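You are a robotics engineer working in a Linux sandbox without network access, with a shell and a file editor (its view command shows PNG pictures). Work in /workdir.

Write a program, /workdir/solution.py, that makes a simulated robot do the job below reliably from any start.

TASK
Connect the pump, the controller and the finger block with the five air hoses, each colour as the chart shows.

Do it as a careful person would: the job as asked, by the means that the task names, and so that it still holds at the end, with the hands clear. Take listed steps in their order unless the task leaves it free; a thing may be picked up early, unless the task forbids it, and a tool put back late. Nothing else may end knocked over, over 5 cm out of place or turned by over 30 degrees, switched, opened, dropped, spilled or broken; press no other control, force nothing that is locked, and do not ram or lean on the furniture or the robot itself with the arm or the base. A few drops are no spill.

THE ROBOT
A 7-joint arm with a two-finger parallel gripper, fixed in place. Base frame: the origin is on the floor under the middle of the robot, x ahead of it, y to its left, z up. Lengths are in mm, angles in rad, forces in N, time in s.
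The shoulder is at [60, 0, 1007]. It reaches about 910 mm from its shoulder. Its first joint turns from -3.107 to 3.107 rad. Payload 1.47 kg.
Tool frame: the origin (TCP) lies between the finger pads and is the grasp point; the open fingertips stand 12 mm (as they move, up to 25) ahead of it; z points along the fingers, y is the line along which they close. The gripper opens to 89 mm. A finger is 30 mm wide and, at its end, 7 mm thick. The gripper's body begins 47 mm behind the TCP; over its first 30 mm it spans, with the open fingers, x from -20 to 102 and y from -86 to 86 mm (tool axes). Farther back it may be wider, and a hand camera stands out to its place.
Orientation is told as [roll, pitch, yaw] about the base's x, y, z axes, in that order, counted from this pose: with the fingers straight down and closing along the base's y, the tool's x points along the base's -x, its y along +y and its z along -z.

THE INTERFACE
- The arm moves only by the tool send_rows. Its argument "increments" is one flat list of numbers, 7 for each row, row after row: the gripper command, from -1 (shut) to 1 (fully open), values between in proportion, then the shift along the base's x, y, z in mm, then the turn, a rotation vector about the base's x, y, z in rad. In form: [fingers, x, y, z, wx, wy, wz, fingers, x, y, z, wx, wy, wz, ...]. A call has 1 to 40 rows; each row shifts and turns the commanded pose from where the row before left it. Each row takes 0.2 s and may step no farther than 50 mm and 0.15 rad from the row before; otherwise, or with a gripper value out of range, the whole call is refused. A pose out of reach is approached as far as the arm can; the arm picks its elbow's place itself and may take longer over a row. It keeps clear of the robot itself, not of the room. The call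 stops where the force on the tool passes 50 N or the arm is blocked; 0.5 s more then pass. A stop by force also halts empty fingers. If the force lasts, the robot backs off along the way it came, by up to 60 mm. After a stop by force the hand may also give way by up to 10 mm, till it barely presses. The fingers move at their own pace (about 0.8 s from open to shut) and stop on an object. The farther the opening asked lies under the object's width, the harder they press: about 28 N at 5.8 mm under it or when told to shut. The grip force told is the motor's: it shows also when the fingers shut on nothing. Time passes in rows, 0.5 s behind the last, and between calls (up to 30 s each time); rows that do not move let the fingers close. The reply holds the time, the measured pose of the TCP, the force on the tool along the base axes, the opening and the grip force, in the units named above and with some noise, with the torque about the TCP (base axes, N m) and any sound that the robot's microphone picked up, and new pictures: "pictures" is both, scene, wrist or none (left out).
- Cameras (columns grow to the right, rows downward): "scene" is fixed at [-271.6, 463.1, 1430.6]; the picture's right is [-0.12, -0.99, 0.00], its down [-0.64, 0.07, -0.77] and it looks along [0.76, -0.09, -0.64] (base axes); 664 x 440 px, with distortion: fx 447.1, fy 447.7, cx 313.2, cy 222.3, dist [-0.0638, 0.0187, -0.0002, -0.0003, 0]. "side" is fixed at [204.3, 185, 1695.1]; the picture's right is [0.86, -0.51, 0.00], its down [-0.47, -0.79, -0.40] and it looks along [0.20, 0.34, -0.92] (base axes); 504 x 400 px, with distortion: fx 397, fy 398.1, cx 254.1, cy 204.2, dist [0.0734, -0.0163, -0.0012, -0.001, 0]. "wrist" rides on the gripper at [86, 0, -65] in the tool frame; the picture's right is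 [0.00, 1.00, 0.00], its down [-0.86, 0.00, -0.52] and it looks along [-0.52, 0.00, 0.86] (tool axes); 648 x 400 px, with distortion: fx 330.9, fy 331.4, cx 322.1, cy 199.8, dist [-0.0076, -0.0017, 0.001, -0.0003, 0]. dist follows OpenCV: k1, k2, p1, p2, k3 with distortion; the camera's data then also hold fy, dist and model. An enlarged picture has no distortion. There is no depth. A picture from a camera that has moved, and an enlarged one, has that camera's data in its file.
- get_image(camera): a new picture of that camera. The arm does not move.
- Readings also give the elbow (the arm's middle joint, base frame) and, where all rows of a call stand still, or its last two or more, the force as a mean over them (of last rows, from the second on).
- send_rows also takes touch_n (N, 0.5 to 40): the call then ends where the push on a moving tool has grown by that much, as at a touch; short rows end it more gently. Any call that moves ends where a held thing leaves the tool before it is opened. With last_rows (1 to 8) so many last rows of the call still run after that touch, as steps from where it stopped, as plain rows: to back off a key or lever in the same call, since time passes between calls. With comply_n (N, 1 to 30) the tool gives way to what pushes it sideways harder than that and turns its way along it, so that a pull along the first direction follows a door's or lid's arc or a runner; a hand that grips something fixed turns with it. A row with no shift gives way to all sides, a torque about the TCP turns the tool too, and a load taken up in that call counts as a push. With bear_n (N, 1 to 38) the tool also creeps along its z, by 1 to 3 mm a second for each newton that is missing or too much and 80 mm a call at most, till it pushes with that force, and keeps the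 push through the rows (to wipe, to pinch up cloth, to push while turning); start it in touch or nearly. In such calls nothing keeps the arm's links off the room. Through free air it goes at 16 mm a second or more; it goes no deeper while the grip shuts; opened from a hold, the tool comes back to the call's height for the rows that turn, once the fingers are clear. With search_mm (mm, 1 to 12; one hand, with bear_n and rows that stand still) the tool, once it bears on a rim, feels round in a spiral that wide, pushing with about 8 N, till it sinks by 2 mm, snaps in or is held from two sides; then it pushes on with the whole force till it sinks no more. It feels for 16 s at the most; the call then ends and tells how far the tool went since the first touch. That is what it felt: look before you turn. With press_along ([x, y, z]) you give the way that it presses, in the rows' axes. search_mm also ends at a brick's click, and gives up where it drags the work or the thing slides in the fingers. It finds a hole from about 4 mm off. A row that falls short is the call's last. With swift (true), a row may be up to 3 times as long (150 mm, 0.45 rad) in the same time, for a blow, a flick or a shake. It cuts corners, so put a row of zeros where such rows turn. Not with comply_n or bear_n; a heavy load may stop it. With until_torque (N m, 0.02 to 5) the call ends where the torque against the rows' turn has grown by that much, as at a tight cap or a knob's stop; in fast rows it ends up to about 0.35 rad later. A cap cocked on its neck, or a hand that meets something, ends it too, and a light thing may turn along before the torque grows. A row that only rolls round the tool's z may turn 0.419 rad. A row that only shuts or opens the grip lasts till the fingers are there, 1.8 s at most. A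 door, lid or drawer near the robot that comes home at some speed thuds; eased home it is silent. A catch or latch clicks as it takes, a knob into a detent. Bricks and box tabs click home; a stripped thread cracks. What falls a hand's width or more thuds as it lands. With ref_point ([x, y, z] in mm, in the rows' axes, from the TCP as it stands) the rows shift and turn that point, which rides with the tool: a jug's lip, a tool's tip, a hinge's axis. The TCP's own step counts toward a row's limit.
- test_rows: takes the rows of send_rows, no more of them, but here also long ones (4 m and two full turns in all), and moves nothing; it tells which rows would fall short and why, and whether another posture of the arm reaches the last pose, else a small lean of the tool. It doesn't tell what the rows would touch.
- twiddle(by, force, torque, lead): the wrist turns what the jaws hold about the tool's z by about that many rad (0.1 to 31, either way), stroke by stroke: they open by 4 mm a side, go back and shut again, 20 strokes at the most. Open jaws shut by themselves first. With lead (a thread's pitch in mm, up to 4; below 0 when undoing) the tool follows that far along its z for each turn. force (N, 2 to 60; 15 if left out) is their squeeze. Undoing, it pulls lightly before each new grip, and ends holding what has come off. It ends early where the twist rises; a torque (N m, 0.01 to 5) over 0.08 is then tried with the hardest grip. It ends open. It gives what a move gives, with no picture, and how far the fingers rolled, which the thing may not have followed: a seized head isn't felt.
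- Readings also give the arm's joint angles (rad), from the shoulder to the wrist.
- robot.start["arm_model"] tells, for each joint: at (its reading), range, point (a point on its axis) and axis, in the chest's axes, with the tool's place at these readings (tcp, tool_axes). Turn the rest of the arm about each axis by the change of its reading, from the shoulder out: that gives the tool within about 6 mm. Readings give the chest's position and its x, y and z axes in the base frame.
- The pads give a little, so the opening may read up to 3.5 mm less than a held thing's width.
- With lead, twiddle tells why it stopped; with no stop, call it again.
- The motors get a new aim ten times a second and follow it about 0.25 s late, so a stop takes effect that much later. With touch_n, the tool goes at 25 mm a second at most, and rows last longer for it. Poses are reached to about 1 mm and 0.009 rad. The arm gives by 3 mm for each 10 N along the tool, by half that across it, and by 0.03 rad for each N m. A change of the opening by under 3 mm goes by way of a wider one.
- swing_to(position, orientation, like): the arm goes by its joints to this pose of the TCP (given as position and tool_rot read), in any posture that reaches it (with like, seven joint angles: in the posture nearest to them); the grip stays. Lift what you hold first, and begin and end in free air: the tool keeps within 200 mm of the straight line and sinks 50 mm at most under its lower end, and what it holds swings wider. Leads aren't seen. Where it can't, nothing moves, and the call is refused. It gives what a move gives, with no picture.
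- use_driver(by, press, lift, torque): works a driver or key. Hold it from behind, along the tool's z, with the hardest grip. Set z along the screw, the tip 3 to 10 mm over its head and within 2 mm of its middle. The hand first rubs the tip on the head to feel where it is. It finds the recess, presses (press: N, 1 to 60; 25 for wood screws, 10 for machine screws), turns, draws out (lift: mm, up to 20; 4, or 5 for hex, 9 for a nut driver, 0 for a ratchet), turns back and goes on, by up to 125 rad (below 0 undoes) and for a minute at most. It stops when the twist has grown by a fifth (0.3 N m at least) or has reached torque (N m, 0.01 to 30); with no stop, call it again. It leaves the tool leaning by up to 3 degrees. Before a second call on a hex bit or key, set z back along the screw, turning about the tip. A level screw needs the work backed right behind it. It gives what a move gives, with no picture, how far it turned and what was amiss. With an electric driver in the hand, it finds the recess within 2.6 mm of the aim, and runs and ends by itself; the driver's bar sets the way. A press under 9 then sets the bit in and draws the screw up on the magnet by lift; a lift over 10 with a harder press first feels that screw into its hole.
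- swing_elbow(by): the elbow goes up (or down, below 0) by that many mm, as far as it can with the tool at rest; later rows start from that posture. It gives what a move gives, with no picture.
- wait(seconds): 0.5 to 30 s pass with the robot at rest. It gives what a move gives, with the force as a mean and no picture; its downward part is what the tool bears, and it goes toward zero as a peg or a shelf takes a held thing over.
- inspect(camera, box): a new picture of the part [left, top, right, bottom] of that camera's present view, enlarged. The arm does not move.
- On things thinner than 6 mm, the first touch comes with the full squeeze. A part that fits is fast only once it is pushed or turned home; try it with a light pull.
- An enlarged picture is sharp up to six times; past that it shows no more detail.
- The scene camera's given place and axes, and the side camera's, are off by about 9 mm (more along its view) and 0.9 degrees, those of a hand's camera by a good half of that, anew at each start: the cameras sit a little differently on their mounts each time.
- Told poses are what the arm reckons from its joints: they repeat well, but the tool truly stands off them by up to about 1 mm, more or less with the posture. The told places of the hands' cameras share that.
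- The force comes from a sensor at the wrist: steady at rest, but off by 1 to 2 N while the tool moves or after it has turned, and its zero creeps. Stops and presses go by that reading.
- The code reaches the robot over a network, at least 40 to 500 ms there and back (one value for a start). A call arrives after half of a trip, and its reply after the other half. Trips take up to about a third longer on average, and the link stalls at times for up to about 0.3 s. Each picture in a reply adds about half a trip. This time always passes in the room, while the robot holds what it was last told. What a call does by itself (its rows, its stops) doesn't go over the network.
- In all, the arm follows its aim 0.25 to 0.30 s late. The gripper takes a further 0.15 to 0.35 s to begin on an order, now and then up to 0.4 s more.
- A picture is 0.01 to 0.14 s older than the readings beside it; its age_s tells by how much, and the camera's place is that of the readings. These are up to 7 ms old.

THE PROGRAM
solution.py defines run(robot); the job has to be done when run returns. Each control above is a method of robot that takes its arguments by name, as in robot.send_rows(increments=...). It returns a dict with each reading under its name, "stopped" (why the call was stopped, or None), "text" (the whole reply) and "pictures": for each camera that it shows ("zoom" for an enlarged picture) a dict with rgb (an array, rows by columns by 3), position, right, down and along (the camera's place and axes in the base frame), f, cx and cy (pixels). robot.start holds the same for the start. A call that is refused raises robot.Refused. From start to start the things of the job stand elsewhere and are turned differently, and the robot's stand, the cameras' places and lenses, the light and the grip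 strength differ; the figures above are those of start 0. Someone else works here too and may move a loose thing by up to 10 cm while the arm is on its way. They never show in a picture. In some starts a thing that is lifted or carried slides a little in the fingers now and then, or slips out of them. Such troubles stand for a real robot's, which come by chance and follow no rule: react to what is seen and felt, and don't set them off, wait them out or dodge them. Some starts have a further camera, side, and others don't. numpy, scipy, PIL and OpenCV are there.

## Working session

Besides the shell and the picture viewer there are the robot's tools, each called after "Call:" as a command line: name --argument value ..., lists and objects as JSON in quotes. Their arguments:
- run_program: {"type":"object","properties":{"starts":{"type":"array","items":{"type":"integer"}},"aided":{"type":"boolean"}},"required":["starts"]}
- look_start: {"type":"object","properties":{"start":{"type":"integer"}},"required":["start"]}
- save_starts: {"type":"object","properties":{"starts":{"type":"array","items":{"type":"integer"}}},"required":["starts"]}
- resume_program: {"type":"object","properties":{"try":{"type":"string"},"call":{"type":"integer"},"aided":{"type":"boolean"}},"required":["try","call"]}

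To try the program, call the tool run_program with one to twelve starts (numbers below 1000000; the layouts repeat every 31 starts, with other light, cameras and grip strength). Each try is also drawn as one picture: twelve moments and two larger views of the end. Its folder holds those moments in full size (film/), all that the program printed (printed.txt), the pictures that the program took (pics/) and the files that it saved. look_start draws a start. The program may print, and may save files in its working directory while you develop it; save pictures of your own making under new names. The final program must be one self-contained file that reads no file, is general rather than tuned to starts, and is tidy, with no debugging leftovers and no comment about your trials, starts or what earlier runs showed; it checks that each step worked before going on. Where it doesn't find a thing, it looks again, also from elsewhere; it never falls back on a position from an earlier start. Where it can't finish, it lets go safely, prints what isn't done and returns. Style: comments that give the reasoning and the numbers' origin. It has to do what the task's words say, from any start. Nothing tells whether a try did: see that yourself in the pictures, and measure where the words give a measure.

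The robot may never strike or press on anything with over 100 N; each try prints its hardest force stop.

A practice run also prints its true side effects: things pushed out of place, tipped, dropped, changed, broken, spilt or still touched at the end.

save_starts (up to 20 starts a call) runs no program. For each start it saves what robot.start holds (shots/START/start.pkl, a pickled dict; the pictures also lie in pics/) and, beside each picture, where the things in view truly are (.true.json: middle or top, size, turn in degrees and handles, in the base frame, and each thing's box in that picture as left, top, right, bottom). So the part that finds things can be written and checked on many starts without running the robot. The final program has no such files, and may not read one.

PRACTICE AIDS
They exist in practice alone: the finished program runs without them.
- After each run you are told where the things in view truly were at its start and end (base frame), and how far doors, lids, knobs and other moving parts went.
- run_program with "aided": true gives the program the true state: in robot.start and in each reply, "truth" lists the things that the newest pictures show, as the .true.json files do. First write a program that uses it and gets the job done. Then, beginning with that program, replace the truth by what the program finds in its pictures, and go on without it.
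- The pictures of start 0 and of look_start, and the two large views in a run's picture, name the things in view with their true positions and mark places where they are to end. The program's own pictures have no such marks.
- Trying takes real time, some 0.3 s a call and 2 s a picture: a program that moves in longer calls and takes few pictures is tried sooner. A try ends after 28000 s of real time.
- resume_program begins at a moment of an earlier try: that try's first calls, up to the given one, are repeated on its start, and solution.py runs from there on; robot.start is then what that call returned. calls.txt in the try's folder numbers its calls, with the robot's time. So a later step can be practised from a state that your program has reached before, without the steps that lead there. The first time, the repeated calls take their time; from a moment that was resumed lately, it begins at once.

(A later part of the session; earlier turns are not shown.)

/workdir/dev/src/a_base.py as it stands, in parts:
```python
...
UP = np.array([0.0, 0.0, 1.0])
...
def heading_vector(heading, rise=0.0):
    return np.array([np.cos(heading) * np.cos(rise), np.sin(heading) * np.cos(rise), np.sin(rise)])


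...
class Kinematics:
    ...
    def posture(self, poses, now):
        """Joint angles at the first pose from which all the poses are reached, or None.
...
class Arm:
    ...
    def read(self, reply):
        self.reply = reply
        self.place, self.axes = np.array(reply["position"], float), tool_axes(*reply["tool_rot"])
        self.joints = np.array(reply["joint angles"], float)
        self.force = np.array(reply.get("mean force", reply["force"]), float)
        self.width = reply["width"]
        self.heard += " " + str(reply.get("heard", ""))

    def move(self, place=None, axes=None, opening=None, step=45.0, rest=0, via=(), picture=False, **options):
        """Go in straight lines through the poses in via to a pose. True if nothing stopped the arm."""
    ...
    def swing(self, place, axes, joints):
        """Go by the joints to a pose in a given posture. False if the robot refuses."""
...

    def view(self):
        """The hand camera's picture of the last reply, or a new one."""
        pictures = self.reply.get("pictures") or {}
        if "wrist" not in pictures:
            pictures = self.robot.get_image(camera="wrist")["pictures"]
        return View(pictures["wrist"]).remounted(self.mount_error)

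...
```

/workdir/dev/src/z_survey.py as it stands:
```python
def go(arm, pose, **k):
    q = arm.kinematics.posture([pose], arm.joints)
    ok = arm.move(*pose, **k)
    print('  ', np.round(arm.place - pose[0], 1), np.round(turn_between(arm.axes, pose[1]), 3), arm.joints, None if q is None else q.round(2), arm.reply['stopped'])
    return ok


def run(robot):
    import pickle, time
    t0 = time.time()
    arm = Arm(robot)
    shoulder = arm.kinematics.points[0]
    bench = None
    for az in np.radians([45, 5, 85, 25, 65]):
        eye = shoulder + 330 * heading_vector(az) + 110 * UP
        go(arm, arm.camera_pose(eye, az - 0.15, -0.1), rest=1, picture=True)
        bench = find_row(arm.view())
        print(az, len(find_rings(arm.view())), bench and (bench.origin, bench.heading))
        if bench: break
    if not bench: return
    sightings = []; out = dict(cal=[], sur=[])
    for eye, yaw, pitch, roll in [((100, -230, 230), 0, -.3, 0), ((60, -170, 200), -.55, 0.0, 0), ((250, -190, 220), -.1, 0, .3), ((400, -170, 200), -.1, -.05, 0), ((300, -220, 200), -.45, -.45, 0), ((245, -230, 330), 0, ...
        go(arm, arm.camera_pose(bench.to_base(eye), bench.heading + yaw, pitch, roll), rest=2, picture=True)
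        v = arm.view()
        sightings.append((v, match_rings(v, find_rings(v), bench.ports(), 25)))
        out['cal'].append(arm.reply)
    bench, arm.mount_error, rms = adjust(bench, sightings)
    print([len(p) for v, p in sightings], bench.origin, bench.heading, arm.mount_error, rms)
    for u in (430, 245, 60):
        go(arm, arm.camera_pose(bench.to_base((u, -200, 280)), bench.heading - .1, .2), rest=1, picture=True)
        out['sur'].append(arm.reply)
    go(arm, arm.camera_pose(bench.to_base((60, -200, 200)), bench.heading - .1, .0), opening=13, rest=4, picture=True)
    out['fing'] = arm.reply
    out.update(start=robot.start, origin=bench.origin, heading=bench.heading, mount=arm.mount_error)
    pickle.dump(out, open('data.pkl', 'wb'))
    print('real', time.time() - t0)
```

View /workdir/dev/v/a.png

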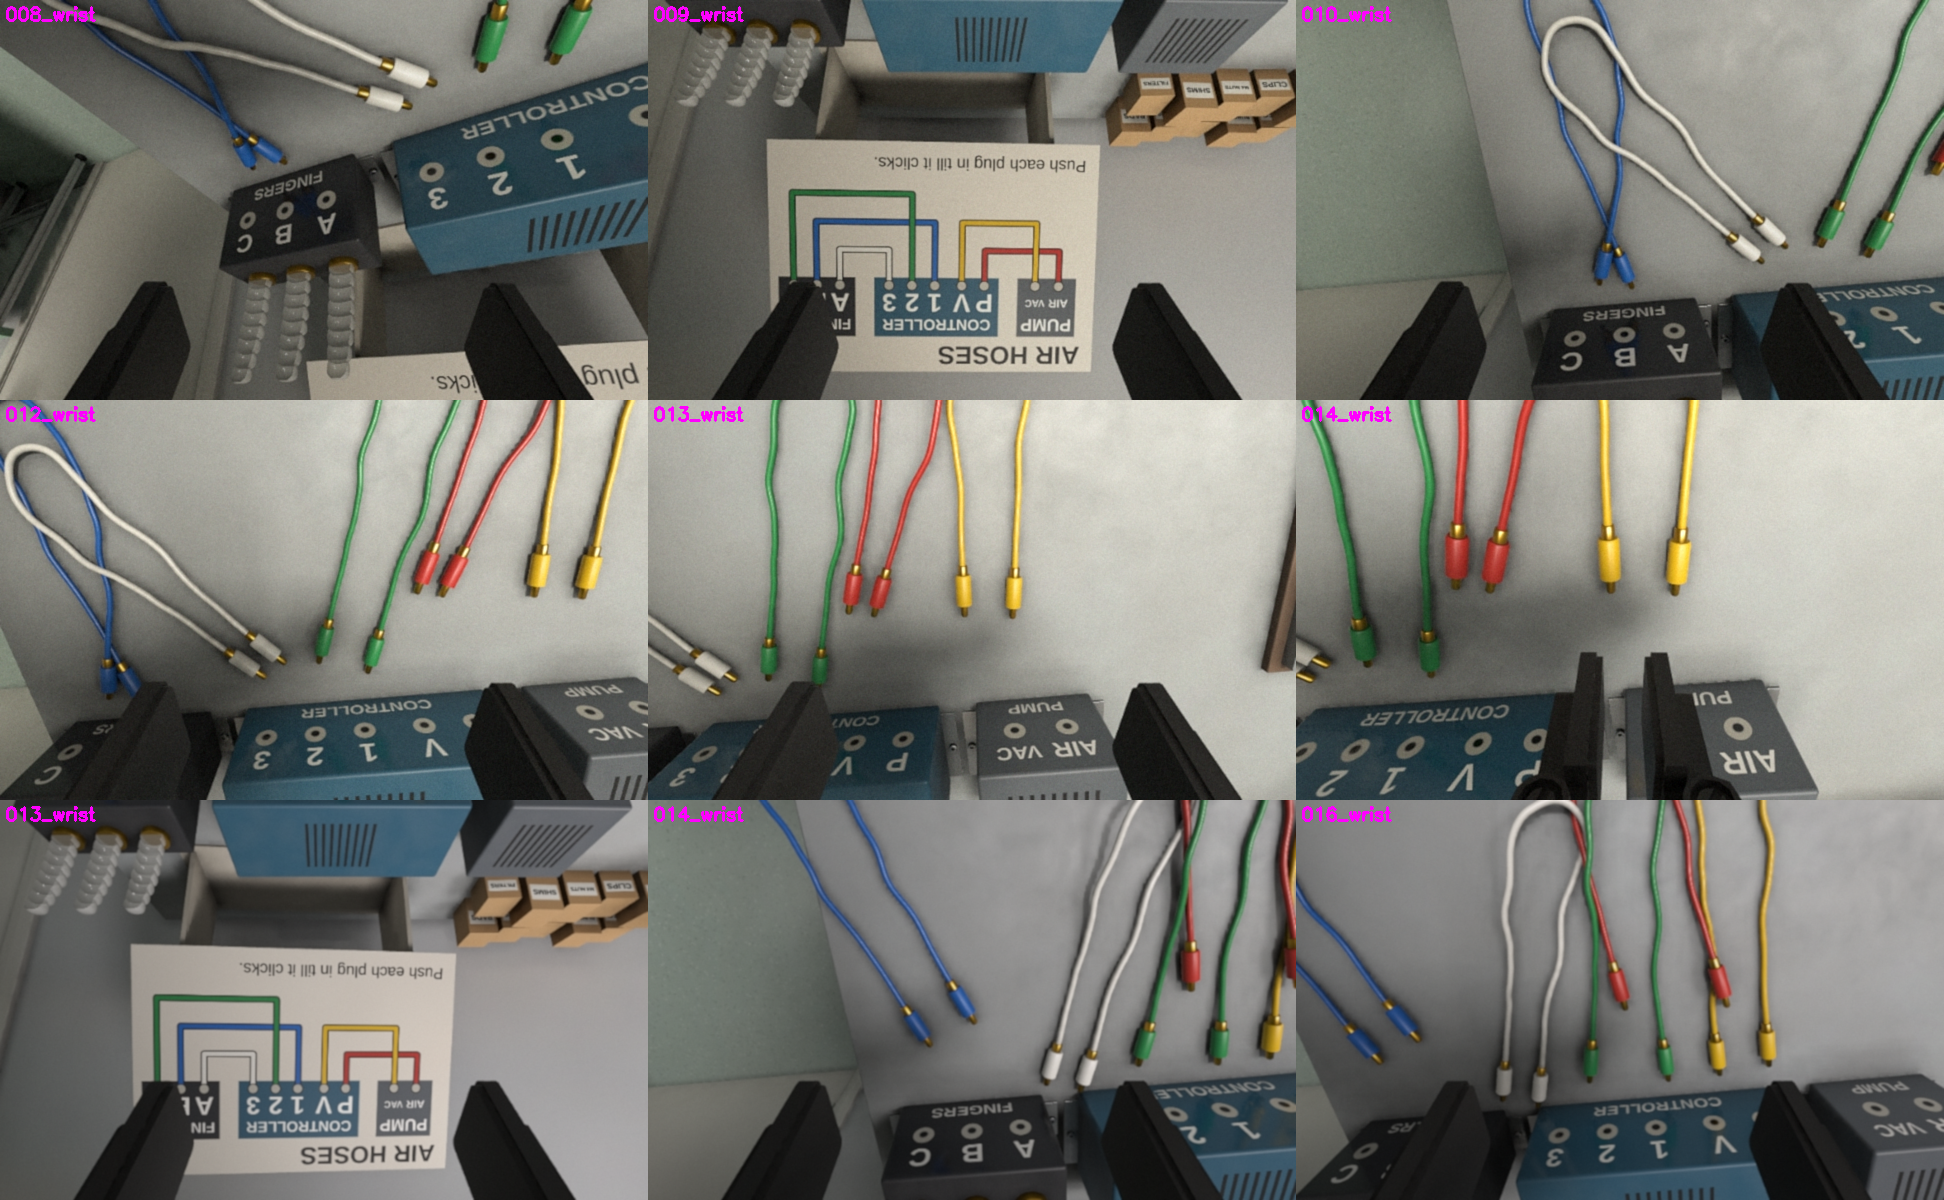

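```bash
cd /workdir; python3 - <<'E'
s=open('dev/src/a_base.py').read()
s=s.replace('''    def view(self):
''','''    def travel(self, pose, onward=(), **options):
        """Go through free air to a pose, in a posture that also reaches the onward poses."""
        joints = self.kinematics.posture([pose, *onward], self.joints)
        if joints is not None and (joints[6] * self.joints[6] < 0 or abs(joints[2] - self.joints[2]) > 0.3):
            self.swing(*pose, joints)
        return self.move(*pose, **options)

    def view(self):
''')
open('dev/src/a_base.py','w').write(s)
s=open('dev/src/z_survey.py').read()
s=s.replace("ok = arm.move(*pose, **k)","import time; t=time.time(); ok = arm.travel(pose, **k)").replace("arm.reply['stopped'])","arm.reply['stopped'], arm.reply['time'], round(time.time()-t,1))")
s=s.replace("((245, -230, 330), 0, -.75, 0)","((290, -230, 330), -.05, -.85, 0)").replace("[45, 5, 85, 25, 65]","[45, 5, 25, 65, 85]").replace("330 * heading_vector(az) + 110 * UP","310 * heading_vector(az) + 80 * UP")
open('dev/src/z_survey.py','w').write(s)
E
cat dev/src/a_base.py dev/src/b_ports.py dev/src/z_survey.py > solution.py
```

```text
(no output)
```

Call:
run_program --starts '[37,39,43,48,49,53,57,58,59,60]'

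```text
start 37: the program ran to its end; ended at 53 s after 18 calls; force stops 0; side effects: none; picture: runs/008_start37/film.png
truly, at the start (base frame, mm): red air hose middle [193.0, 362.0, 743.0]; red hose plug middle [297.0, 452.0, 746.0], turned -58.0 degrees; red hose plug middle [321.0, 413.0, 746.0], turned -58.0 degrees; yellow air hose middle [171.0, 479.0, 743.0]; yellow hose plug middle [245.0, 595.0, 746.0], turned -42.0 degrees; yellow hose plug middle [279.0, 564.0, 746.0], turned -42.0 degrees; blue air hose middle [441.0, 97.0, 743.0]; blue hose plug middle [505.0, 219.0, 746.0], turned -37.0 degrees; blue hose plug middle [541.0, 192.0, 746.0], turned -37.0 degrees; green air hose middle [301.0, 338.0, 743.0]; green hose plug middle [374.0, 458.0, 746.0], turned -54.0 degrees; green hose plug middle [401.0, 420.0, 746.0], turned -54.0 degrees; white air hose middle [426.0, 206.0, 743.0]; white hose plug middle [480.0, 332.0, 746.0], turned -33.0 degrees; white hose plug middle [519.0, 307.0, 746.0], turned -33.0 degrees; hose chart middle [629.0, 525.0, 956.0], turned -52.0 degrees
truly, at the end (base frame, mm): red air hose middle [193.0, 362.0, 743.0]; red hose plug middle [297.0, 452.0, 746.0], turned -58.0 degrees; red hose plug middle [321.0, 413.0, 746.0], turned -58.0 degrees; yellow air hose middle [171.0, 479.0, 743.0]; yellow hose plug middle [245.0, 595.0, 746.0], turned -42.0 degrees; yellow hose plug middle [279.0, 564.0, 746.0], turned -42.0 degrees; blue air hose middle [441.0, 97.0, 743.0]; blue hose plug middle [505.0, 219.0, 746.0], turned -37.0 degrees; blue hose plug middle [541.0, 192.0, 746.0], turned -37.0 degrees; green air hose middle [301.0, 338.0, 743.0]; green hose plug middle [374.0, 458.0, 746.0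], turned -54.0 degrees; green hose plug middle [401.0, 420.0, 746.0], turned -54.0 degrees; white air hose middle [426.0, 206.0, 743.0]; white hose plug middle [480.0, 332.0, 746.0], turned -33.0 degrees; white hose plug middle [519.0, 307.0, 746.0], turned -33.0 degrees; vent riser middle [55.0, 692.0, 775.0], turned -45.0 degrees
   [ 0.1 -0.4 -0.4] [ 0.001 -0.004  0.001] [ 0.838 -0.339 -0.07   2.22  -0.038  1.164 -2.991] [ 0.76 -0.34  0.    2.22 -0.01  1.16 -3.01] None 1.9 3.2
0.7853981633974483 9 (array([282.06312246, 589.59538609, 737.85556865]), 0.7913855239191957)
   [ 0.4 -0.5 -0.5] [ 0.001 -0.003  0.001] [ 0.965 -0.117  0.192  2.37  -0.143  0.613 -2.667] [ 1.16 -0.12  0.    2.37 -0.19  0.61 -2.63] None 4.2 3.5
   [1.  0.1 0. ] [ 0.001 -0.004 -0.004] [ 0.927  0.225  0.178  2.047 -0.047  0.874 -2.255] [ 1.1   0.22  0.    2.05  0.    0.87 -2.28] None 6.4 3.8
   [-0.   0.2 -0.3] [-0.002 -0.001 -0.004] [ 0.742  0.098 -0.031  2.157  0.386  0.92   2.916] [ 0.71  0.1  -0.    2.16  0.38  0.92  2.92] None 14.4 10.3
   [-0.   0.2 -0. ] [-0.002 -0.001  0.   ] [ 0.85   0.243 -0.379  2.04   0.136  0.831  2.845] [ 0.87  0.24 -0.4   2.04  0.14  0.83  2.84] None 18.0 4.2
   [-0.3 -0.2 -0.5] [-0.001  0.002  0.004] [ 0.62  -0.19  -0.014  2.567 -0.356  0.347 -2.562] [ 0.61 -0.19  0.    2.57 -0.34  0.35 -2.58] None 27.1 9.8
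   [0.5 0.1 0.5] [ 0.002  0.002 -0.003] [ 0.663 -0.609  0.052  2.634  0.185  0.271  2.957] [ 0.71 -0.61 -0.    2.64  0.09  0.27  3.03] None 35.6 8.5
[7, 5, 7, 5, 6, 0] [285.56913632 598.08176287 739.78001022] 0.7842961978570501 [ 1.20771070e-01  5.60488275e+00  2.11458918e+00 -5.18923316e-04
  9.24843430e-03  4.07538619e-03] 0.08065232779881626
   [ 0.3 -0.3  0.3] [-0.001  0.001 -0.002] [ 0.771  0.241 -0.363  1.81   0.033  1.299  2.855] [ 0.81  0.24 -0.4   1.81  0.04  1.3   2.85] None 39.1 3.9
   [ 0.2 -0.   0.3] [ 0.002 -0.004  0.002] [ 1.998  0.483 -1.388  1.909  0.464  1.386  2.899] [ 2.01  0.49 -1.4   1.91  0.47  1.38  2.89] None 42.5 4.7
   [ 0.4 -0.2 -0.2] [-0.001  0.001  0.   ] [ 1.211  0.246 -0.065  1.789  0.108  1.288 -2.717] [ 1.15  0.25  0.    1.79  0.09  1.29 -2.71] None 50.8 9.2
   [-0.7  0.2  0.1] [-0.001  0.002  0.002] [ 1.234  0.229 -0.054  2.033  0.016  0.878 -2.651] [ 1.18  0.23  0.    2.03  0.    0.88 -2.64] None 52.8 2.4
real 63.944140672683716

start 39: the program ran to its end; ended at 50 s after 17 calls; force stops 0; side effects: none; picture: runs/008_start39/film.png
truly, at the start (base frame, mm): red air hose middle [260.0, 277.0, 746.0]; red hose plug middle [298.0, 404.0, 748.0], turned 169.0 degrees; red hose plug middle [334.0, 389.0, 746.0], turned 142.0 degrees; yellow air hose middle [151.0, 421.0, 743.0]; yellow hose plug middle [244.0, 523.0, 746.0], turned -52.0 degrees; yellow hose plug middle [272.0, 486.0, 746.0], turned -52.0 degrees; blue air hose middle [543.0, 88.0, 743.0]; blue hose plug middle [604.0, 212.0, 746.0], turned -36.0 degrees; blue hose plug middle [641.0, 185.0, 746.0], turned -36.0 degrees; green air hose middle [351.0, 259.0, 744.0]; green hose plug middle [444.0, 373.0, 746.0], turned -46.0 degrees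; green hose plug middle [462.0, 322.0, 746.0], turned -42.0 degrees; white air hose middle [342.0, 190.0, 743.0]; white hose plug middle [402.0, 315.0, 746.0], turned -37.0 degrees; white hose plug middle [442.0, 284.0, 746.0], turned -37.0 degrees
truly, at the end (base frame, mm): red air hose middle [260.0, 277.0, 746.0]; red hose plug middle [298.0, 404.0, 748.0], turned 169.0 degrees; red hose plug middle [334.0, 389.0, 746.0], turned 142.0 degrees; yellow air hose middle [151.0, 421.0, 743.0]; yellow hose plug middle [244.0, 523.0, 746.0], turned -52.0 degrees; yellow hose plug middle [272.0, 486.0, 746.0], turned -52.0 degrees; blue air hose middle [543.0, 88.0, 743.0]; blue hose plug middle [604.0, 212.0, 746.0], turned -36.0 degrees; blue hose plug middle [641.0, 185.0, 746.0], turned -36.0 degrees; green air hose middle [351.0, 259.0, 744.0]; green hose plug middle [444.0, 373.0, 746.0], turned -46.0 degrees; green hose plug middle [462.0, 322.0, 746.0], turned -42.0 degrees; white air hose middle [342.0, 190.0, 743.0]; white hose plug middle [402.0, 315.0, 746.0], turned -37.0 degrees; white hose plug middle [442.0, 284.0, 746.0], turned -37.0 degrees; vent riser middle [91.0, 656.0, 775.0], turned -45.0 degrees
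   [ 0.3  0.1 -0.2] [-0.001  0.001  0.001] [ 0.77  -0.339 -0.01   2.224 -0.017  1.157 -3.009] [ 0.76 -0.34  0.    2.22 -0.01  1.16 -3.01] None 3.0 4.4
0.7853981633974483 10 (array([318.14915898, 563.30593714, 736.90294864]), 0.7966955419814665)
   [-0.6  0.3  0.6] [ 0.002 -0.002  0.003] [ 0.874 -0.14   0.182  2.398 -0.091  0.595 -2.812] [ 1.06 -0.14  0.    2.4  -0.13  0.59 -2.78] None 5.1 3.0
   [ 0.2 -0.1  0.3] [-0.002 -0.005  0.001] [ 0.84   0.211  0.175  2.07  -0.042  0.864 -2.351] [ 1.01  0.21  0.    2.07  0.    0.86 -2.38] None 7.2 3.0
   [0.  0.3 0.1] [-0.    -0.003  0.003] [ 0.634  0.147 -0.017  2.093  0.372  0.963  2.84 ] [ 0.62  0.14 -0.    2.1   0.37  0.96  2.84] None 15.2 7.7
   [-0.2 -0.1 -0.2] [-0.001  0.002  0.001] [ 0.557  0.3   -0.152  1.946  0.079  0.848  2.806] [ 0.42  0.3  -0.    1.94  0.02  0.85  2.85] None 17.1 3.0
   [ 0.7  0.1 -0.3] [-0.001  0.002  0.001] [ 0.475 -0.127  0.037  2.517 -0.218  0.312 -2.784] [ 0.51 -0.13  0.    2.52 -0.23  0.32 -2.78] None 25.5 9.7
   [-0.2 -0.6  0.2] [-0.002  0.001 -0.002] [ 6.180e-01 -5.480e-01 -2.000e-03  2.583e+00  3.680e-01  2.780e-01
  2.700e+00] [ 0.62 -0.55 -0.    2.58  0.36  0.28  2.71] None 33.9 10.1
[7, 5, 7, 5, 6, 0] [320.07894866 562.25457023 738.8979271 ] 0.7856965899807258 [-3.40178834e+00 -4.76977361e-01 -2.22609718e+00 -7.47242969e-04
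  1.19051009e-03  8.71053856e-03] 0.09736964131604964
   [-0.7 -0.4 -0.5] [0.002 0.003 0.001] [ 0.379  0.286 -0.024  1.733 -0.061  1.309  2.833] [ 0.36  0.29 -0.    1.73 -0.07  1.31  2.84] None 36.5 3.5
   [0.3 0.2 0.2] [ 0.002 -0.002 -0.002] [ 1.899  0.501 -1.393  1.908  0.459  1.379  2.791] [ 1.9   0.51 -1.4   1.91  0.47  1.38  2.79] None 40.0 5.9
   [ 0.  -0.1  0.6] [-0.001  0.001  0.003] [ 1.138  0.192 -0.079  1.862  0.093  1.276 -2.8  ] [ 1.06  0.19  0.    1.86  0.08  1.28 -2.79] None 48.2 9.2
   [-0.3 -0.2 -0.3] [-0.004 -0.003 -0.   ] [ 1.148  0.178 -0.065  2.108  0.021  0.855 -2.754] [ 1.09  0.18  0.    2.1   0.    0.86 -2.74] None 50.1 2.7
real 62.84624409675598

start 43: the program ran to its end; ended at 57 s after 17 calls; force stops 0; side effects: none; picture: runs/008_start43/film.png
truly, at the start (base frame, mm): red air hose middle [235.0, 383.0, 743.0]; red hose plug middle [332.0, 479.0, 746.0], turned -55.0 degrees; red hose plug middle [358.0, 442.0, 746.0], turned -55.0 degrees; yellow air hose middle [120.0, 455.0, 743.0]; yellow hose plug middle [245.0, 513.0, 746.0], turned -75.0 degrees; yellow hose plug middle [257.0, 468.0, 746.0], turned -75.0 degrees; blue air hose middle [408.0, 174.0, 744.0]; blue hose plug middle [540.0, 210.0, 746.0], turned -85.0 degrees; blue hose plug middle [544.0, 179.0, 747.0], turned -79.0 degrees; green air hose middle [308.0, 304.0, 743.0]; green hose plug middle [383.0, 419.0, 746.0], turned -43.0 degrees; green hose plug middle [417.0, 387.0, 746.0], turned -43.0 degrees; white air hose middle [393.0, 162.0, 747.0]; white hose plug middle [381.0, 301.0, 746.0], turned 1.0 degrees; white hose plug middle [439.0, 290.0, 747.0], turned -7.0 degrees; finger core middle [-25.0, 618.0, 767.0], turned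 -45.0 degrees
truly, at the end (base frame, mm): red air hose middle [235.0, 383.0, 743.0]; red hose plug middle [332.0, 479.0, 746.0], turned -55.0 degrees; red hose plug middle [358.0, 442.0, 746.0], turned -55.0 degrees; yellow air hose middle [120.0, 455.0, 743.0]; yellow hose plug middle [245.0, 513.0, 746.0], turned -75.0 degrees; yellow hose plug middle [257.0, 468.0, 746.0], turned -75.0 degrees; blue air hose middle [408.0, 174.0, 744.0]; blue hose plug middle [540.0, 210.0, 746.0], turned -85.0 degrees; blue hose plug middle [544.0, 179.0, 747.0], turned -79.0 degrees; green air hose middle [308.0, 304.0, 743.0]; green hose plug middle [383.0, 419.0, 746.0], turned -43.0 degrees; green hose plug middle [417.0, 387.0, 746.0], turned -43.0 degrees; white air hose middle [393.0, 162.0, 747.0]; white hose plug middle [381.0, 301.0, 746.0], turned 1.0 degrees; white hose plug middle [439.0, 290.0, 747.0], turned -7.0 degrees; vent riser middle [55.0, 692.0, 775.0], turned -45.0 degrees
   [-0.2 -0.1 -0.1] [ 0.001  0.004 -0.   ] [ 1.243 -0.379 -0.415  2.222 -0.188  1.175 -2.866] [ 0.76 -0.34  0.    2.22 -0.01  1.16 -3.01] None 2.1 3.1
0.7853981633974483 10 (array([284.00540557, 598.3440372 , 741.55064207]), 0.7830584174451382)
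   [-0.1  0.5 -0.1] [ 0.002  0.002 -0.001] [ 1.161 -0.093  0.009  2.332 -0.192  0.632 -2.618] [ 1.17 -0.09  0.    2.34 -0.19  0.63 -2.62] None 5.9 5.0
   [-0.5  0.1 -0.1] [-0.002  0.001  0.003] [ 1.112e+00  2.340e-01 -5.000e-03  2.021e+00  2.000e-03  8.850e-01
 -2.269e+00] [ 1.1   0.24  0.    2.02  0.    0.89 -2.27] None 8.6 3.4
   [-0.1 -0.2  0.2] [ 0.001 -0.002 -0.001] [ 1.377  0.136 -0.677  2.129  0.478  0.96   2.873] [ 1.49  0.15 -0.8   2.13  0.5   0.96  2.86] None 17.4 8.9
   [-0.  -0.3  0.5] [-0.002 -0.003 -0.001] [ 1.285  0.333 -0.843  2.014  0.339  0.881  2.721] [ 0.88  0.25 -0.4   2.03  0.14  0.84  2.86] None 19.8 3.3
   [-0.  -0.   0.1] [-0.002  0.     0.001] [ 0.635 -0.187 -0.012  2.548 -0.358  0.368 -2.543] [ 0.62 -0.19  0.    2.55 -0.35  0.37 -2.55] None 28.8 10.5
   [ 0.5 -0.1 -0.5] [-0.002 -0.002  0.001] [ 0.974 -0.609 -0.276  2.604 -0.398  0.295 -2.864] None None 31.5 4.1
[7, 5, 7, 5, 6, 0] [285.1036668  598.58661386 740.34565817] 0.7850027738893397 [ 2.05510397e+00  3.18697163e+00  1.46343711e+00  6.87928368e-03
 -5.19747725e-03 -1.76318318e-03] 0.1288683208117618
   [-0.4  0.2 -0.2] [0.001 0.002 0.003] [ 0.771  0.241 -0.361  1.81   0.03   1.299  2.859] [ 0.81  0.24 -0.4   1.81  0.04  1.3   2.85] None 40.7 10.7
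   [-0.2 -0.3  0.1] [ 0.001 -0.004  0.003] [-0.283  0.309  1.192  1.927 -0.246  1.309 -2.813] [-0.29  0.31  1.2   1.93 -0.25  1.31 -2.81] None 49.9 10.6
   [ 0.3  0.  -0.1] [ 0.002  0.003 -0.001] [ 1.169  0.246 -0.016  1.785  0.094  1.292 -2.707] [ 1.15  0.24  0.    1.79  0.09  1.29 -2.71] None 54.3 5.2
   [-0.  -0.1  0.6] [ 0.001 -0.002  0.003] [ 1.187  0.229 -0.007  2.028  0.005  0.887 -2.646] [ 1.18  0.23  0.    2.03 -0.    0.88 -2.64] None 56.7 3.7
real 69.21607160568237

start 48: the program ran to its end; ended at 41 s after 18 calls; force stops 0; side effects: none; picture: runs/008_start48/film.png
truly, at the start (base frame, mm): red air hose middle [182.0, 466.0, 743.0]; red hose plug middle [301.0, 537.0, 746.0], turned -64.0 degrees; red hose plug middle [314.0, 497.0, 746.0], turned -70.0 degrees; yellow air hose middle [126.0, 420.0, 747.0]; yellow hose plug middle [148.0, 549.0, 746.0], turned -178.0 degrees; yellow hose plug middle [126.0, 560.0, 747.0], turned 173.0 degrees; blue air hose middle [403.0, 190.0, 743.0]; blue hose plug middle [488.0, 299.0, 746.0], turned -48.0 degrees; blue hose plug middle [519.0, 265.0, 746.0], turned -48.0 degrees; green air hose middle [200.0, 375.0, 745.0]; green hose plug middle [328.0, 424.0, 746.0], turned -78.0 degrees; green hose plug middle [338.0, 385.0, 746.0], turned -77.0 degrees; white air hose middle [348.0, 291.0, 743.0]; white hose plug middle [430.0, 402.0, 746.0], turned -46.0 degrees; white hose plug middle [462.0, 368.0, 746.0], turned -46.0 degrees
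truly, at the end (base frame, mm): red air hose middle [182.0, 466.0, 743.0]; red hose plug middle [301.0, 537.0, 746.0], turned -64.0 degrees; red hose plug middle [314.0, 497.0, 746.0], turned -70.0 degrees; yellow air hose middle [126.0, 420.0, 747.0]; yellow hose plug middle [148.0, 549.0, 746.0], turned -178.0 degrees; yellow hose plug middle [126.0, 560.0, 747.0], turned 173.0 degrees; blue air hose middle [403.0, 190.0, 743.0]; blue hose plug middle [488.0, 299.0, 746.0], turned -48.0 degrees; blue hose plug middle [519.0, 265.0, 746.0], turned -48.0 degrees; green air hose middle [200.0, 375.0, 745.0]; green hose plug middle [328.0, 424.0, 746.0], turned -78.0 degrees; green hose plug middle [338.0, 385.0, 746.0], turned -77.0 degrees; white air hose middle [348.0, 291.0, 743.0]; white hose plug middle [430.0, 402.0, 746.0], turned -46.0 degrees; white hose plug middle [462.0, 368.0, 746.0], turned -46.0 degrees; vent riser middle [20.0, 727.0, 775.0], turned -45.0 degrees
   [0.6 0.  0.1] [-0.001  0.001  0.003] [ 0.761 -0.34  -0.005  2.222 -0.016  1.159 -3.011] [ 0.76 -0.34  0.    2.22 -0.01  1.16 -3.02] None 2.7 4.3
0.7853981633974483 9 (array([242.78604676, 635.96056882, 751.55082779]), 0.7789040077401023)
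   [-0.8  0.  -0.5] [-0.001 -0.001  0.001] [ 0.929 -0.04   0.356  2.239 -0.204  0.686 -2.491] [ 1.29 -0.04  0.    2.24 -0.23  0.69 -2.48] None 5.2 3.5
   [-0.3 -0.   0.2] [ 0.002  0.    -0.   ] [ 1.157  0.276  0.052  1.93  -0.019  0.937 -2.15 ] [ 1.21  0.27  0.    1.93 -0.    0.93 -2.16] None 7.8 3.7
   [-0.  -0.4  0.3] [ 0.001 -0.002  0.002] [-0.494  0.37   1.41   2.164 -0.093  0.852 -2.866] [-0.49  0.35  1.4   2.17 -0.07  0.85 -2.88] None 11.9 5.2
   [ 0.  -0.1  0.4] [-0.003  0.     0.002] [-0.524  0.419  1.222  2.065 -0.494  0.93  -2.861] [-0.62  0.64  1.4   2.04 -0.74  1.06 -2.7 ] None 13.8 2.9
   [ 0.  -0.4 -0.1] [ 0.002 -0.001  0.002] [ 0.761 -0.232  0.007  2.545 -0.431  0.457 -2.349] [ 0.77 -0.23  0.    2.55 -0.44  0.45 -2.35] None 17.4 6.1
   [-0.2 -0.2  0.4] [ 0.     0.003 -0.002] [ 0.946 -0.618 -0.098  2.583 -0.424  0.351 -2.695] [ 0.85 -0.62  0.    2.59 -0.28  0.33 -2.8 ] None 19.6 3.3
[7, 5, 7, 6, 6, 0] [250.32356656 634.65059139 740.23899476] 0.7849321342521408 [-3.46978072e+00 -2.36253860e+00  1.26007822e+01 -3.01026952e-03
 -5.11889254e-03 -4.26790735e-03] 0.11688463373931768
   [ 0.3 -0.4  0.1] [ 0.003 -0.003 -0.003] [ 1.192  0.241 -0.721  1.861  0.119  1.3    2.882] [ 1.26  0.25 -0.8   1.86  0.14  1.3   2.87] None 27.8 10.9
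   [ 0.3 -0.5  0.6] [-0.003  0.001 -0.004] [ 0.393  0.159  0.536  1.925 -0.033  1.272 -2.887] [ 0.33  0.17  0.6   1.92 -0.05  1.27 -2.87] None 36.1 10.0
   [ 0.  -0.1 -0.1] [ 0.    -0.004  0.001] [ 1.23   0.314  0.005  1.695  0.11   1.307 -2.628] [ 1.24  0.31  0.    1.69  0.11  1.31 -2.63] None 39.0 4.3
   [-0.1 -0.2  0.1] [-0.001 -0.002  0.003] [ 1.260e+00  2.950e-01  7.000e-03  1.937e+00  2.000e-03  9.110e-01
 -2.559e+00] [ 1.27  0.3   0.    1.94 -0.    0.91 -2.56] None 40.9 2.7
real 57.36750507354736

start 49: the program ran to its end; ended at 51 s after 17 calls; force stops 0; side effects: none; picture: runs/008_start49/film.png
truly, at the start (base frame, mm): red air hose middle [243.0, 344.0, 743.0]; red hose plug middle [310.0, 461.0, 746.0], turned -38.0 degrees; red hose plug middle [324.0, 452.0, 746.0], turned -28.0 degrees; yellow air hose middle [209.0, 412.0, 743.0]; yellow hose plug middle [271.0, 535.0, 746.0], turned -36.0 degrees; yellow hose plug middle [308.0, 507.0, 746.0], turned -36.0 degrees; blue air hose middle [453.0, 183.0, 743.0]; blue hose plug middle [554.0, 281.0, 746.0], turned -76.0 degrees; blue hose plug middle [565.0, 236.0, 746.0], turned -76.0 degrees; green air hose middle [282.0, 312.0, 745.0]; green hose plug middle [396.0, 402.0, 746.0], turned -58.0 degrees; green hose plug middle [404.0, 352.0, 746.0], turned -54.0 degrees; white air hose middle [382.0, 190.0, 743.0]; white hose plug middle [451.0, 309.0, 746.0], turned -40.0 degrees; white hose plug middle [487.0, 279.0, 746.0], turned -40.0 degrees
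truly, at the end (base frame, mm): red air hose middle [243.0, 344.0, 743.0]; red hose plug middle [310.0, 461.0, 746.0], turned -38.0 degrees; red hose plug middle [324.0, 452.0, 746.0], turned -28.0 degrees; yellow air hose middle [209.0, 412.0, 743.0]; yellow hose plug middle [271.0, 535.0, 746.0], turned -36.0 degrees; yellow hose plug middle [308.0, 507.0, 746.0], turned -36.0 degrees; blue air hose middle [453.0, 183.0, 743.0]; blue hose plug middle [554.0, 281.0, 746.0], turned -76.0 degrees; blue hose plug middle [565.0, 236.0, 746.0], turned -76.0 degrees; green air hose middle [282.0, 312.0, 745.0]; green hose plug middle [396.0, 402.0, 746.0], turned -58.0 degrees; green hose plug middle [404.0, 352.0, 746.0], turned -54.0 degrees; white air hose middle [382.0, 190.0, 743.0]; white hose plug middle [451.0, 309.0, 746.0], turned -40.0 degrees; white hose plug middle [487.0, 279.0, 746.0], turned -40.0 degrees; vent riser middle [55.0, 692.0, 775.0], turned -45.0 degrees
   [ 0.4  0.  -0.7] [ 0.004  0.    -0.003] [ 1.19  -0.368 -0.374  2.222 -0.166  1.173 -2.89 ] [ 0.76 -0.34  0.    2.22 -0.01  1.16 -3.02] None 2.1 3.7
0.7853981633974483 10 (array([277.35347991, 595.00946364, 746.26471803]), 0.7844236573439706)
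   [-0.2  0.2  0.1] [0.003 0.001 0.   ] [ 1.169 -0.119  0.01   2.346 -0.19   0.648 -2.611] [ 1.18 -0.12  0.    2.35 -0.19  0.64 -2.61] None 6.5 5.4
   [-0.1  0.3  0.5] [ 0.002 -0.001  0.   ] [ 1.119  0.211 -0.007  2.035  0.003  0.899 -2.265] [ 1.11  0.21  0.    2.04  0.    0.89 -2.26] None 8.7 3.6
   [ 0.3  0.1 -0. ] [-0.001  0.002 -0.002] [ 0.869  0.079 -0.148  2.159  0.391  0.932  2.937] [ 0.72  0.08 -0.    2.16  0.38  0.93  2.95] None 16.6 8.3
   [ 0.1 -0.1 -0. ] [ 0.001 -0.001 -0.002] [ 0.757  0.206 -0.269  2.051  0.086  0.845  2.896] [ 0.88  0.22 -0.4   2.05  0.12  0.85  2.87] None 18.6 3.0
   [-0.2  0.5 -0.3] [0.    0.    0.001] [ 0.649 -0.22  -0.023  2.566 -0.356  0.384 -2.545] [ 0.63 -0.22  0.    2.57 -0.34  0.38 -2.56] None 26.9 8.6
   [-0.6 -0.3  0.5] [-0.001 -0.003  0.003] [ 0.979 -0.646 -0.269  2.609 -0.407  0.33  -2.854] None None 29.0 3.0
[7, 6, 7, 6, 6, 0] [284.84636378 598.55183702 739.02702913] 0.7861144686387911 [-4.20188356e+00  1.73189102e+00  1.16620980e+01 -2.05770918e-03
  5.92115686e-03 -1.24481799e-03] 0.1312118615100693
   [-0.4  0.3  0.4] [-0.006  0.001 -0.002] [ 0.754  0.237 -0.346  1.815  0.03   1.292  2.852] [ 0.8   0.25 -0.4   1.81  0.04  1.3   2.85] None 37.5 8.6
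   [ 0.1 -0.5  0.3] [-0.001  0.001  0.   ] [ 2.011  0.48  -1.398  1.92   0.463  1.375  2.894] [ 2.01  0.49 -1.4   1.92  0.47  1.38  2.89] None 40.8 3.7
   [-0.2  0.2 -0.4] [ 0.    -0.004  0.001] [ 1.19   0.244 -0.042  1.792  0.106  1.286 -2.717] [ 1.15  0.24  0.    1.79  0.09  1.29 -2.71] None 49.0 8.2
   [-0.5 -0.1  0.4] [-0.002 -0.001  0.004] [ 1.211  0.227 -0.031  2.037  0.01   0.878 -2.651] [ 1.18  0.23  0.    2.03  0.    0.88 -2.65] None 50.9 2.5
real 59.08813762664795

start 53: the program ran to its end; ended at 67 s after 19 calls; force stops 0; side effects: none; picture: runs/008_start53/film.png
truly, at the start (base frame, mm): red air hose middle [347.0, 134.0, 743.0]; red hose plug middle [479.0, 96.0, 746.0], turned -115.0 degrees; red hose plug middle [460.0, 55.0, 746.0], turned -115.0 degrees; yellow air hose middle [321.0, 226.0, 743.0]; yellow hose plug middle [459.0, 221.0, 746.0], turned -102.0 degrees; yellow hose plug middle [449.0, 176.0, 746.0], turned -102.0 degrees; blue air hose middle [297.0, -210.0, 743.0]; blue hose plug middle [433.0, -185.0, 746.0], turned -89.0 degrees; blue hose plug middle [433.0, -231.0, 746.0], turned -89.0 degrees; green air hose middle [418.0, 13.0, 750.0]; green hose plug middle [541.0, 71.0, 746.0], turned -111.0 degrees; green hose plug middle [525.0, 27.0, 746.0], turned -111.0 degrees; white air hose middle [385.0, -68.0, 743.0]; white hose plug middle [521.0, -87.0, 746.0], turned -107.0 degrees; white hose plug middle [507.0, -131.0, 746.0], turned -107.0 degrees
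truly, at the end (base frame, mm): red air hose middle [347.0, 134.0, 743.0]; red hose plug middle [479.0, 96.0, 746.0], turned -115.0 degrees; red hose plug middle [460.0, 55.0, 746.0], turned -115.0 degrees; yellow air hose middle [321.0, 226.0, 743.0]; yellow hose plug middle [459.0, 221.0, 746.0], turned -102.0 degrees; yellow hose plug middle [449.0, 176.0, 746.0], turned -102.0 degrees; blue air hose middle [297.0, -210.0, 743.0]; blue hose plug middle [433.0, -185.0, 746.0], turned -89.0 degrees; blue hose plug middle [433.0, -231.0, 746.0], turned -89.0 degrees; green air hose middle [418.0, 13.0, 750.0]; green hose plug middle [541.0, 71.0, 746.0], turned -111.0 degrees; green hose plug middle [525.0, 27.0, 746.0], turned -111.0 degrees; white air hose middle [385.0, -68.0, 743.0]; white hose plug middle [521.0, -87.0, 746.0], turned -107.0 degrees; white hose plug middle [507.0, -131.0, 746.0], turned -107.0 degrees; vent riser middle [478.0, 450.0, 775.0], turned -90.0 degrees
   [0.1 0.1 0. ] [0.002 0.001 0.002] [ 0.754 -0.34   0.005  2.222 -0.014  1.159 -3.011] [ 0.76 -0.34  0.    2.22 -0.01  1.16 -3.01] None 8.2 8.3
0.7853981633974483 4 None
   [-0.  -0.9  0. ] [0.    0.001 0.003] [ 0.422 -0.361 -0.312  2.222 -0.14   1.168 -2.904] [ 0.06 -0.34  0.    2.22 -0.01  1.16 -3.01] None 11.1 2.9
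0.08726646259971647 9 (array([588.3980589 , 218.79651297, 735.99356804]), 0.003331515520080597)
   [-0.1 -0.3 -0.3] [-0.004 -0.002  0.   ] [ 0.342 -0.307 -0.024  2.566 -0.169  0.604 -2.702] [ 0.32 -0.31  0.    2.57 -0.16  0.61 -2.71] None 14.8 4.6
   [-0.  -0.4  0.1] [ 0.002 -0.003  0.001] [ 2.910e-01  5.800e-02 -3.500e-02  2.267e+00  2.000e-03  8.200e-01
 -2.337e+00] [ 0.26  0.06  0.    2.27  0.    0.82 -2.34] None 17.4 3.4
   [-0.   0.1 -0.1] [ 0.003 -0.002 -0.005] [ 0.063 -0.024 -0.239  2.302  0.367  0.925  2.826] [-0.18 -0.03 -0.    2.3   0.38  0.92  2.82] None 26.2 9.3
   [-0.5  0.1  0. ] [-0.    -0.001 -0.001] [-0.056  0.148 -0.358  2.162  0.094  0.798  2.765] [-0.41  0.14 -0.    2.16  0.02  0.79  2.82] None 28.6 2.8
   [ 0.5 -0.2 -0.2] [0.002 0.001 0.004] [-0.307 -0.314  0.007  2.702 -0.211  0.314 -2.805] [-0.3  -0.32  0.    2.7  -0.2   0.32 -2.82] None 37.8 8.9
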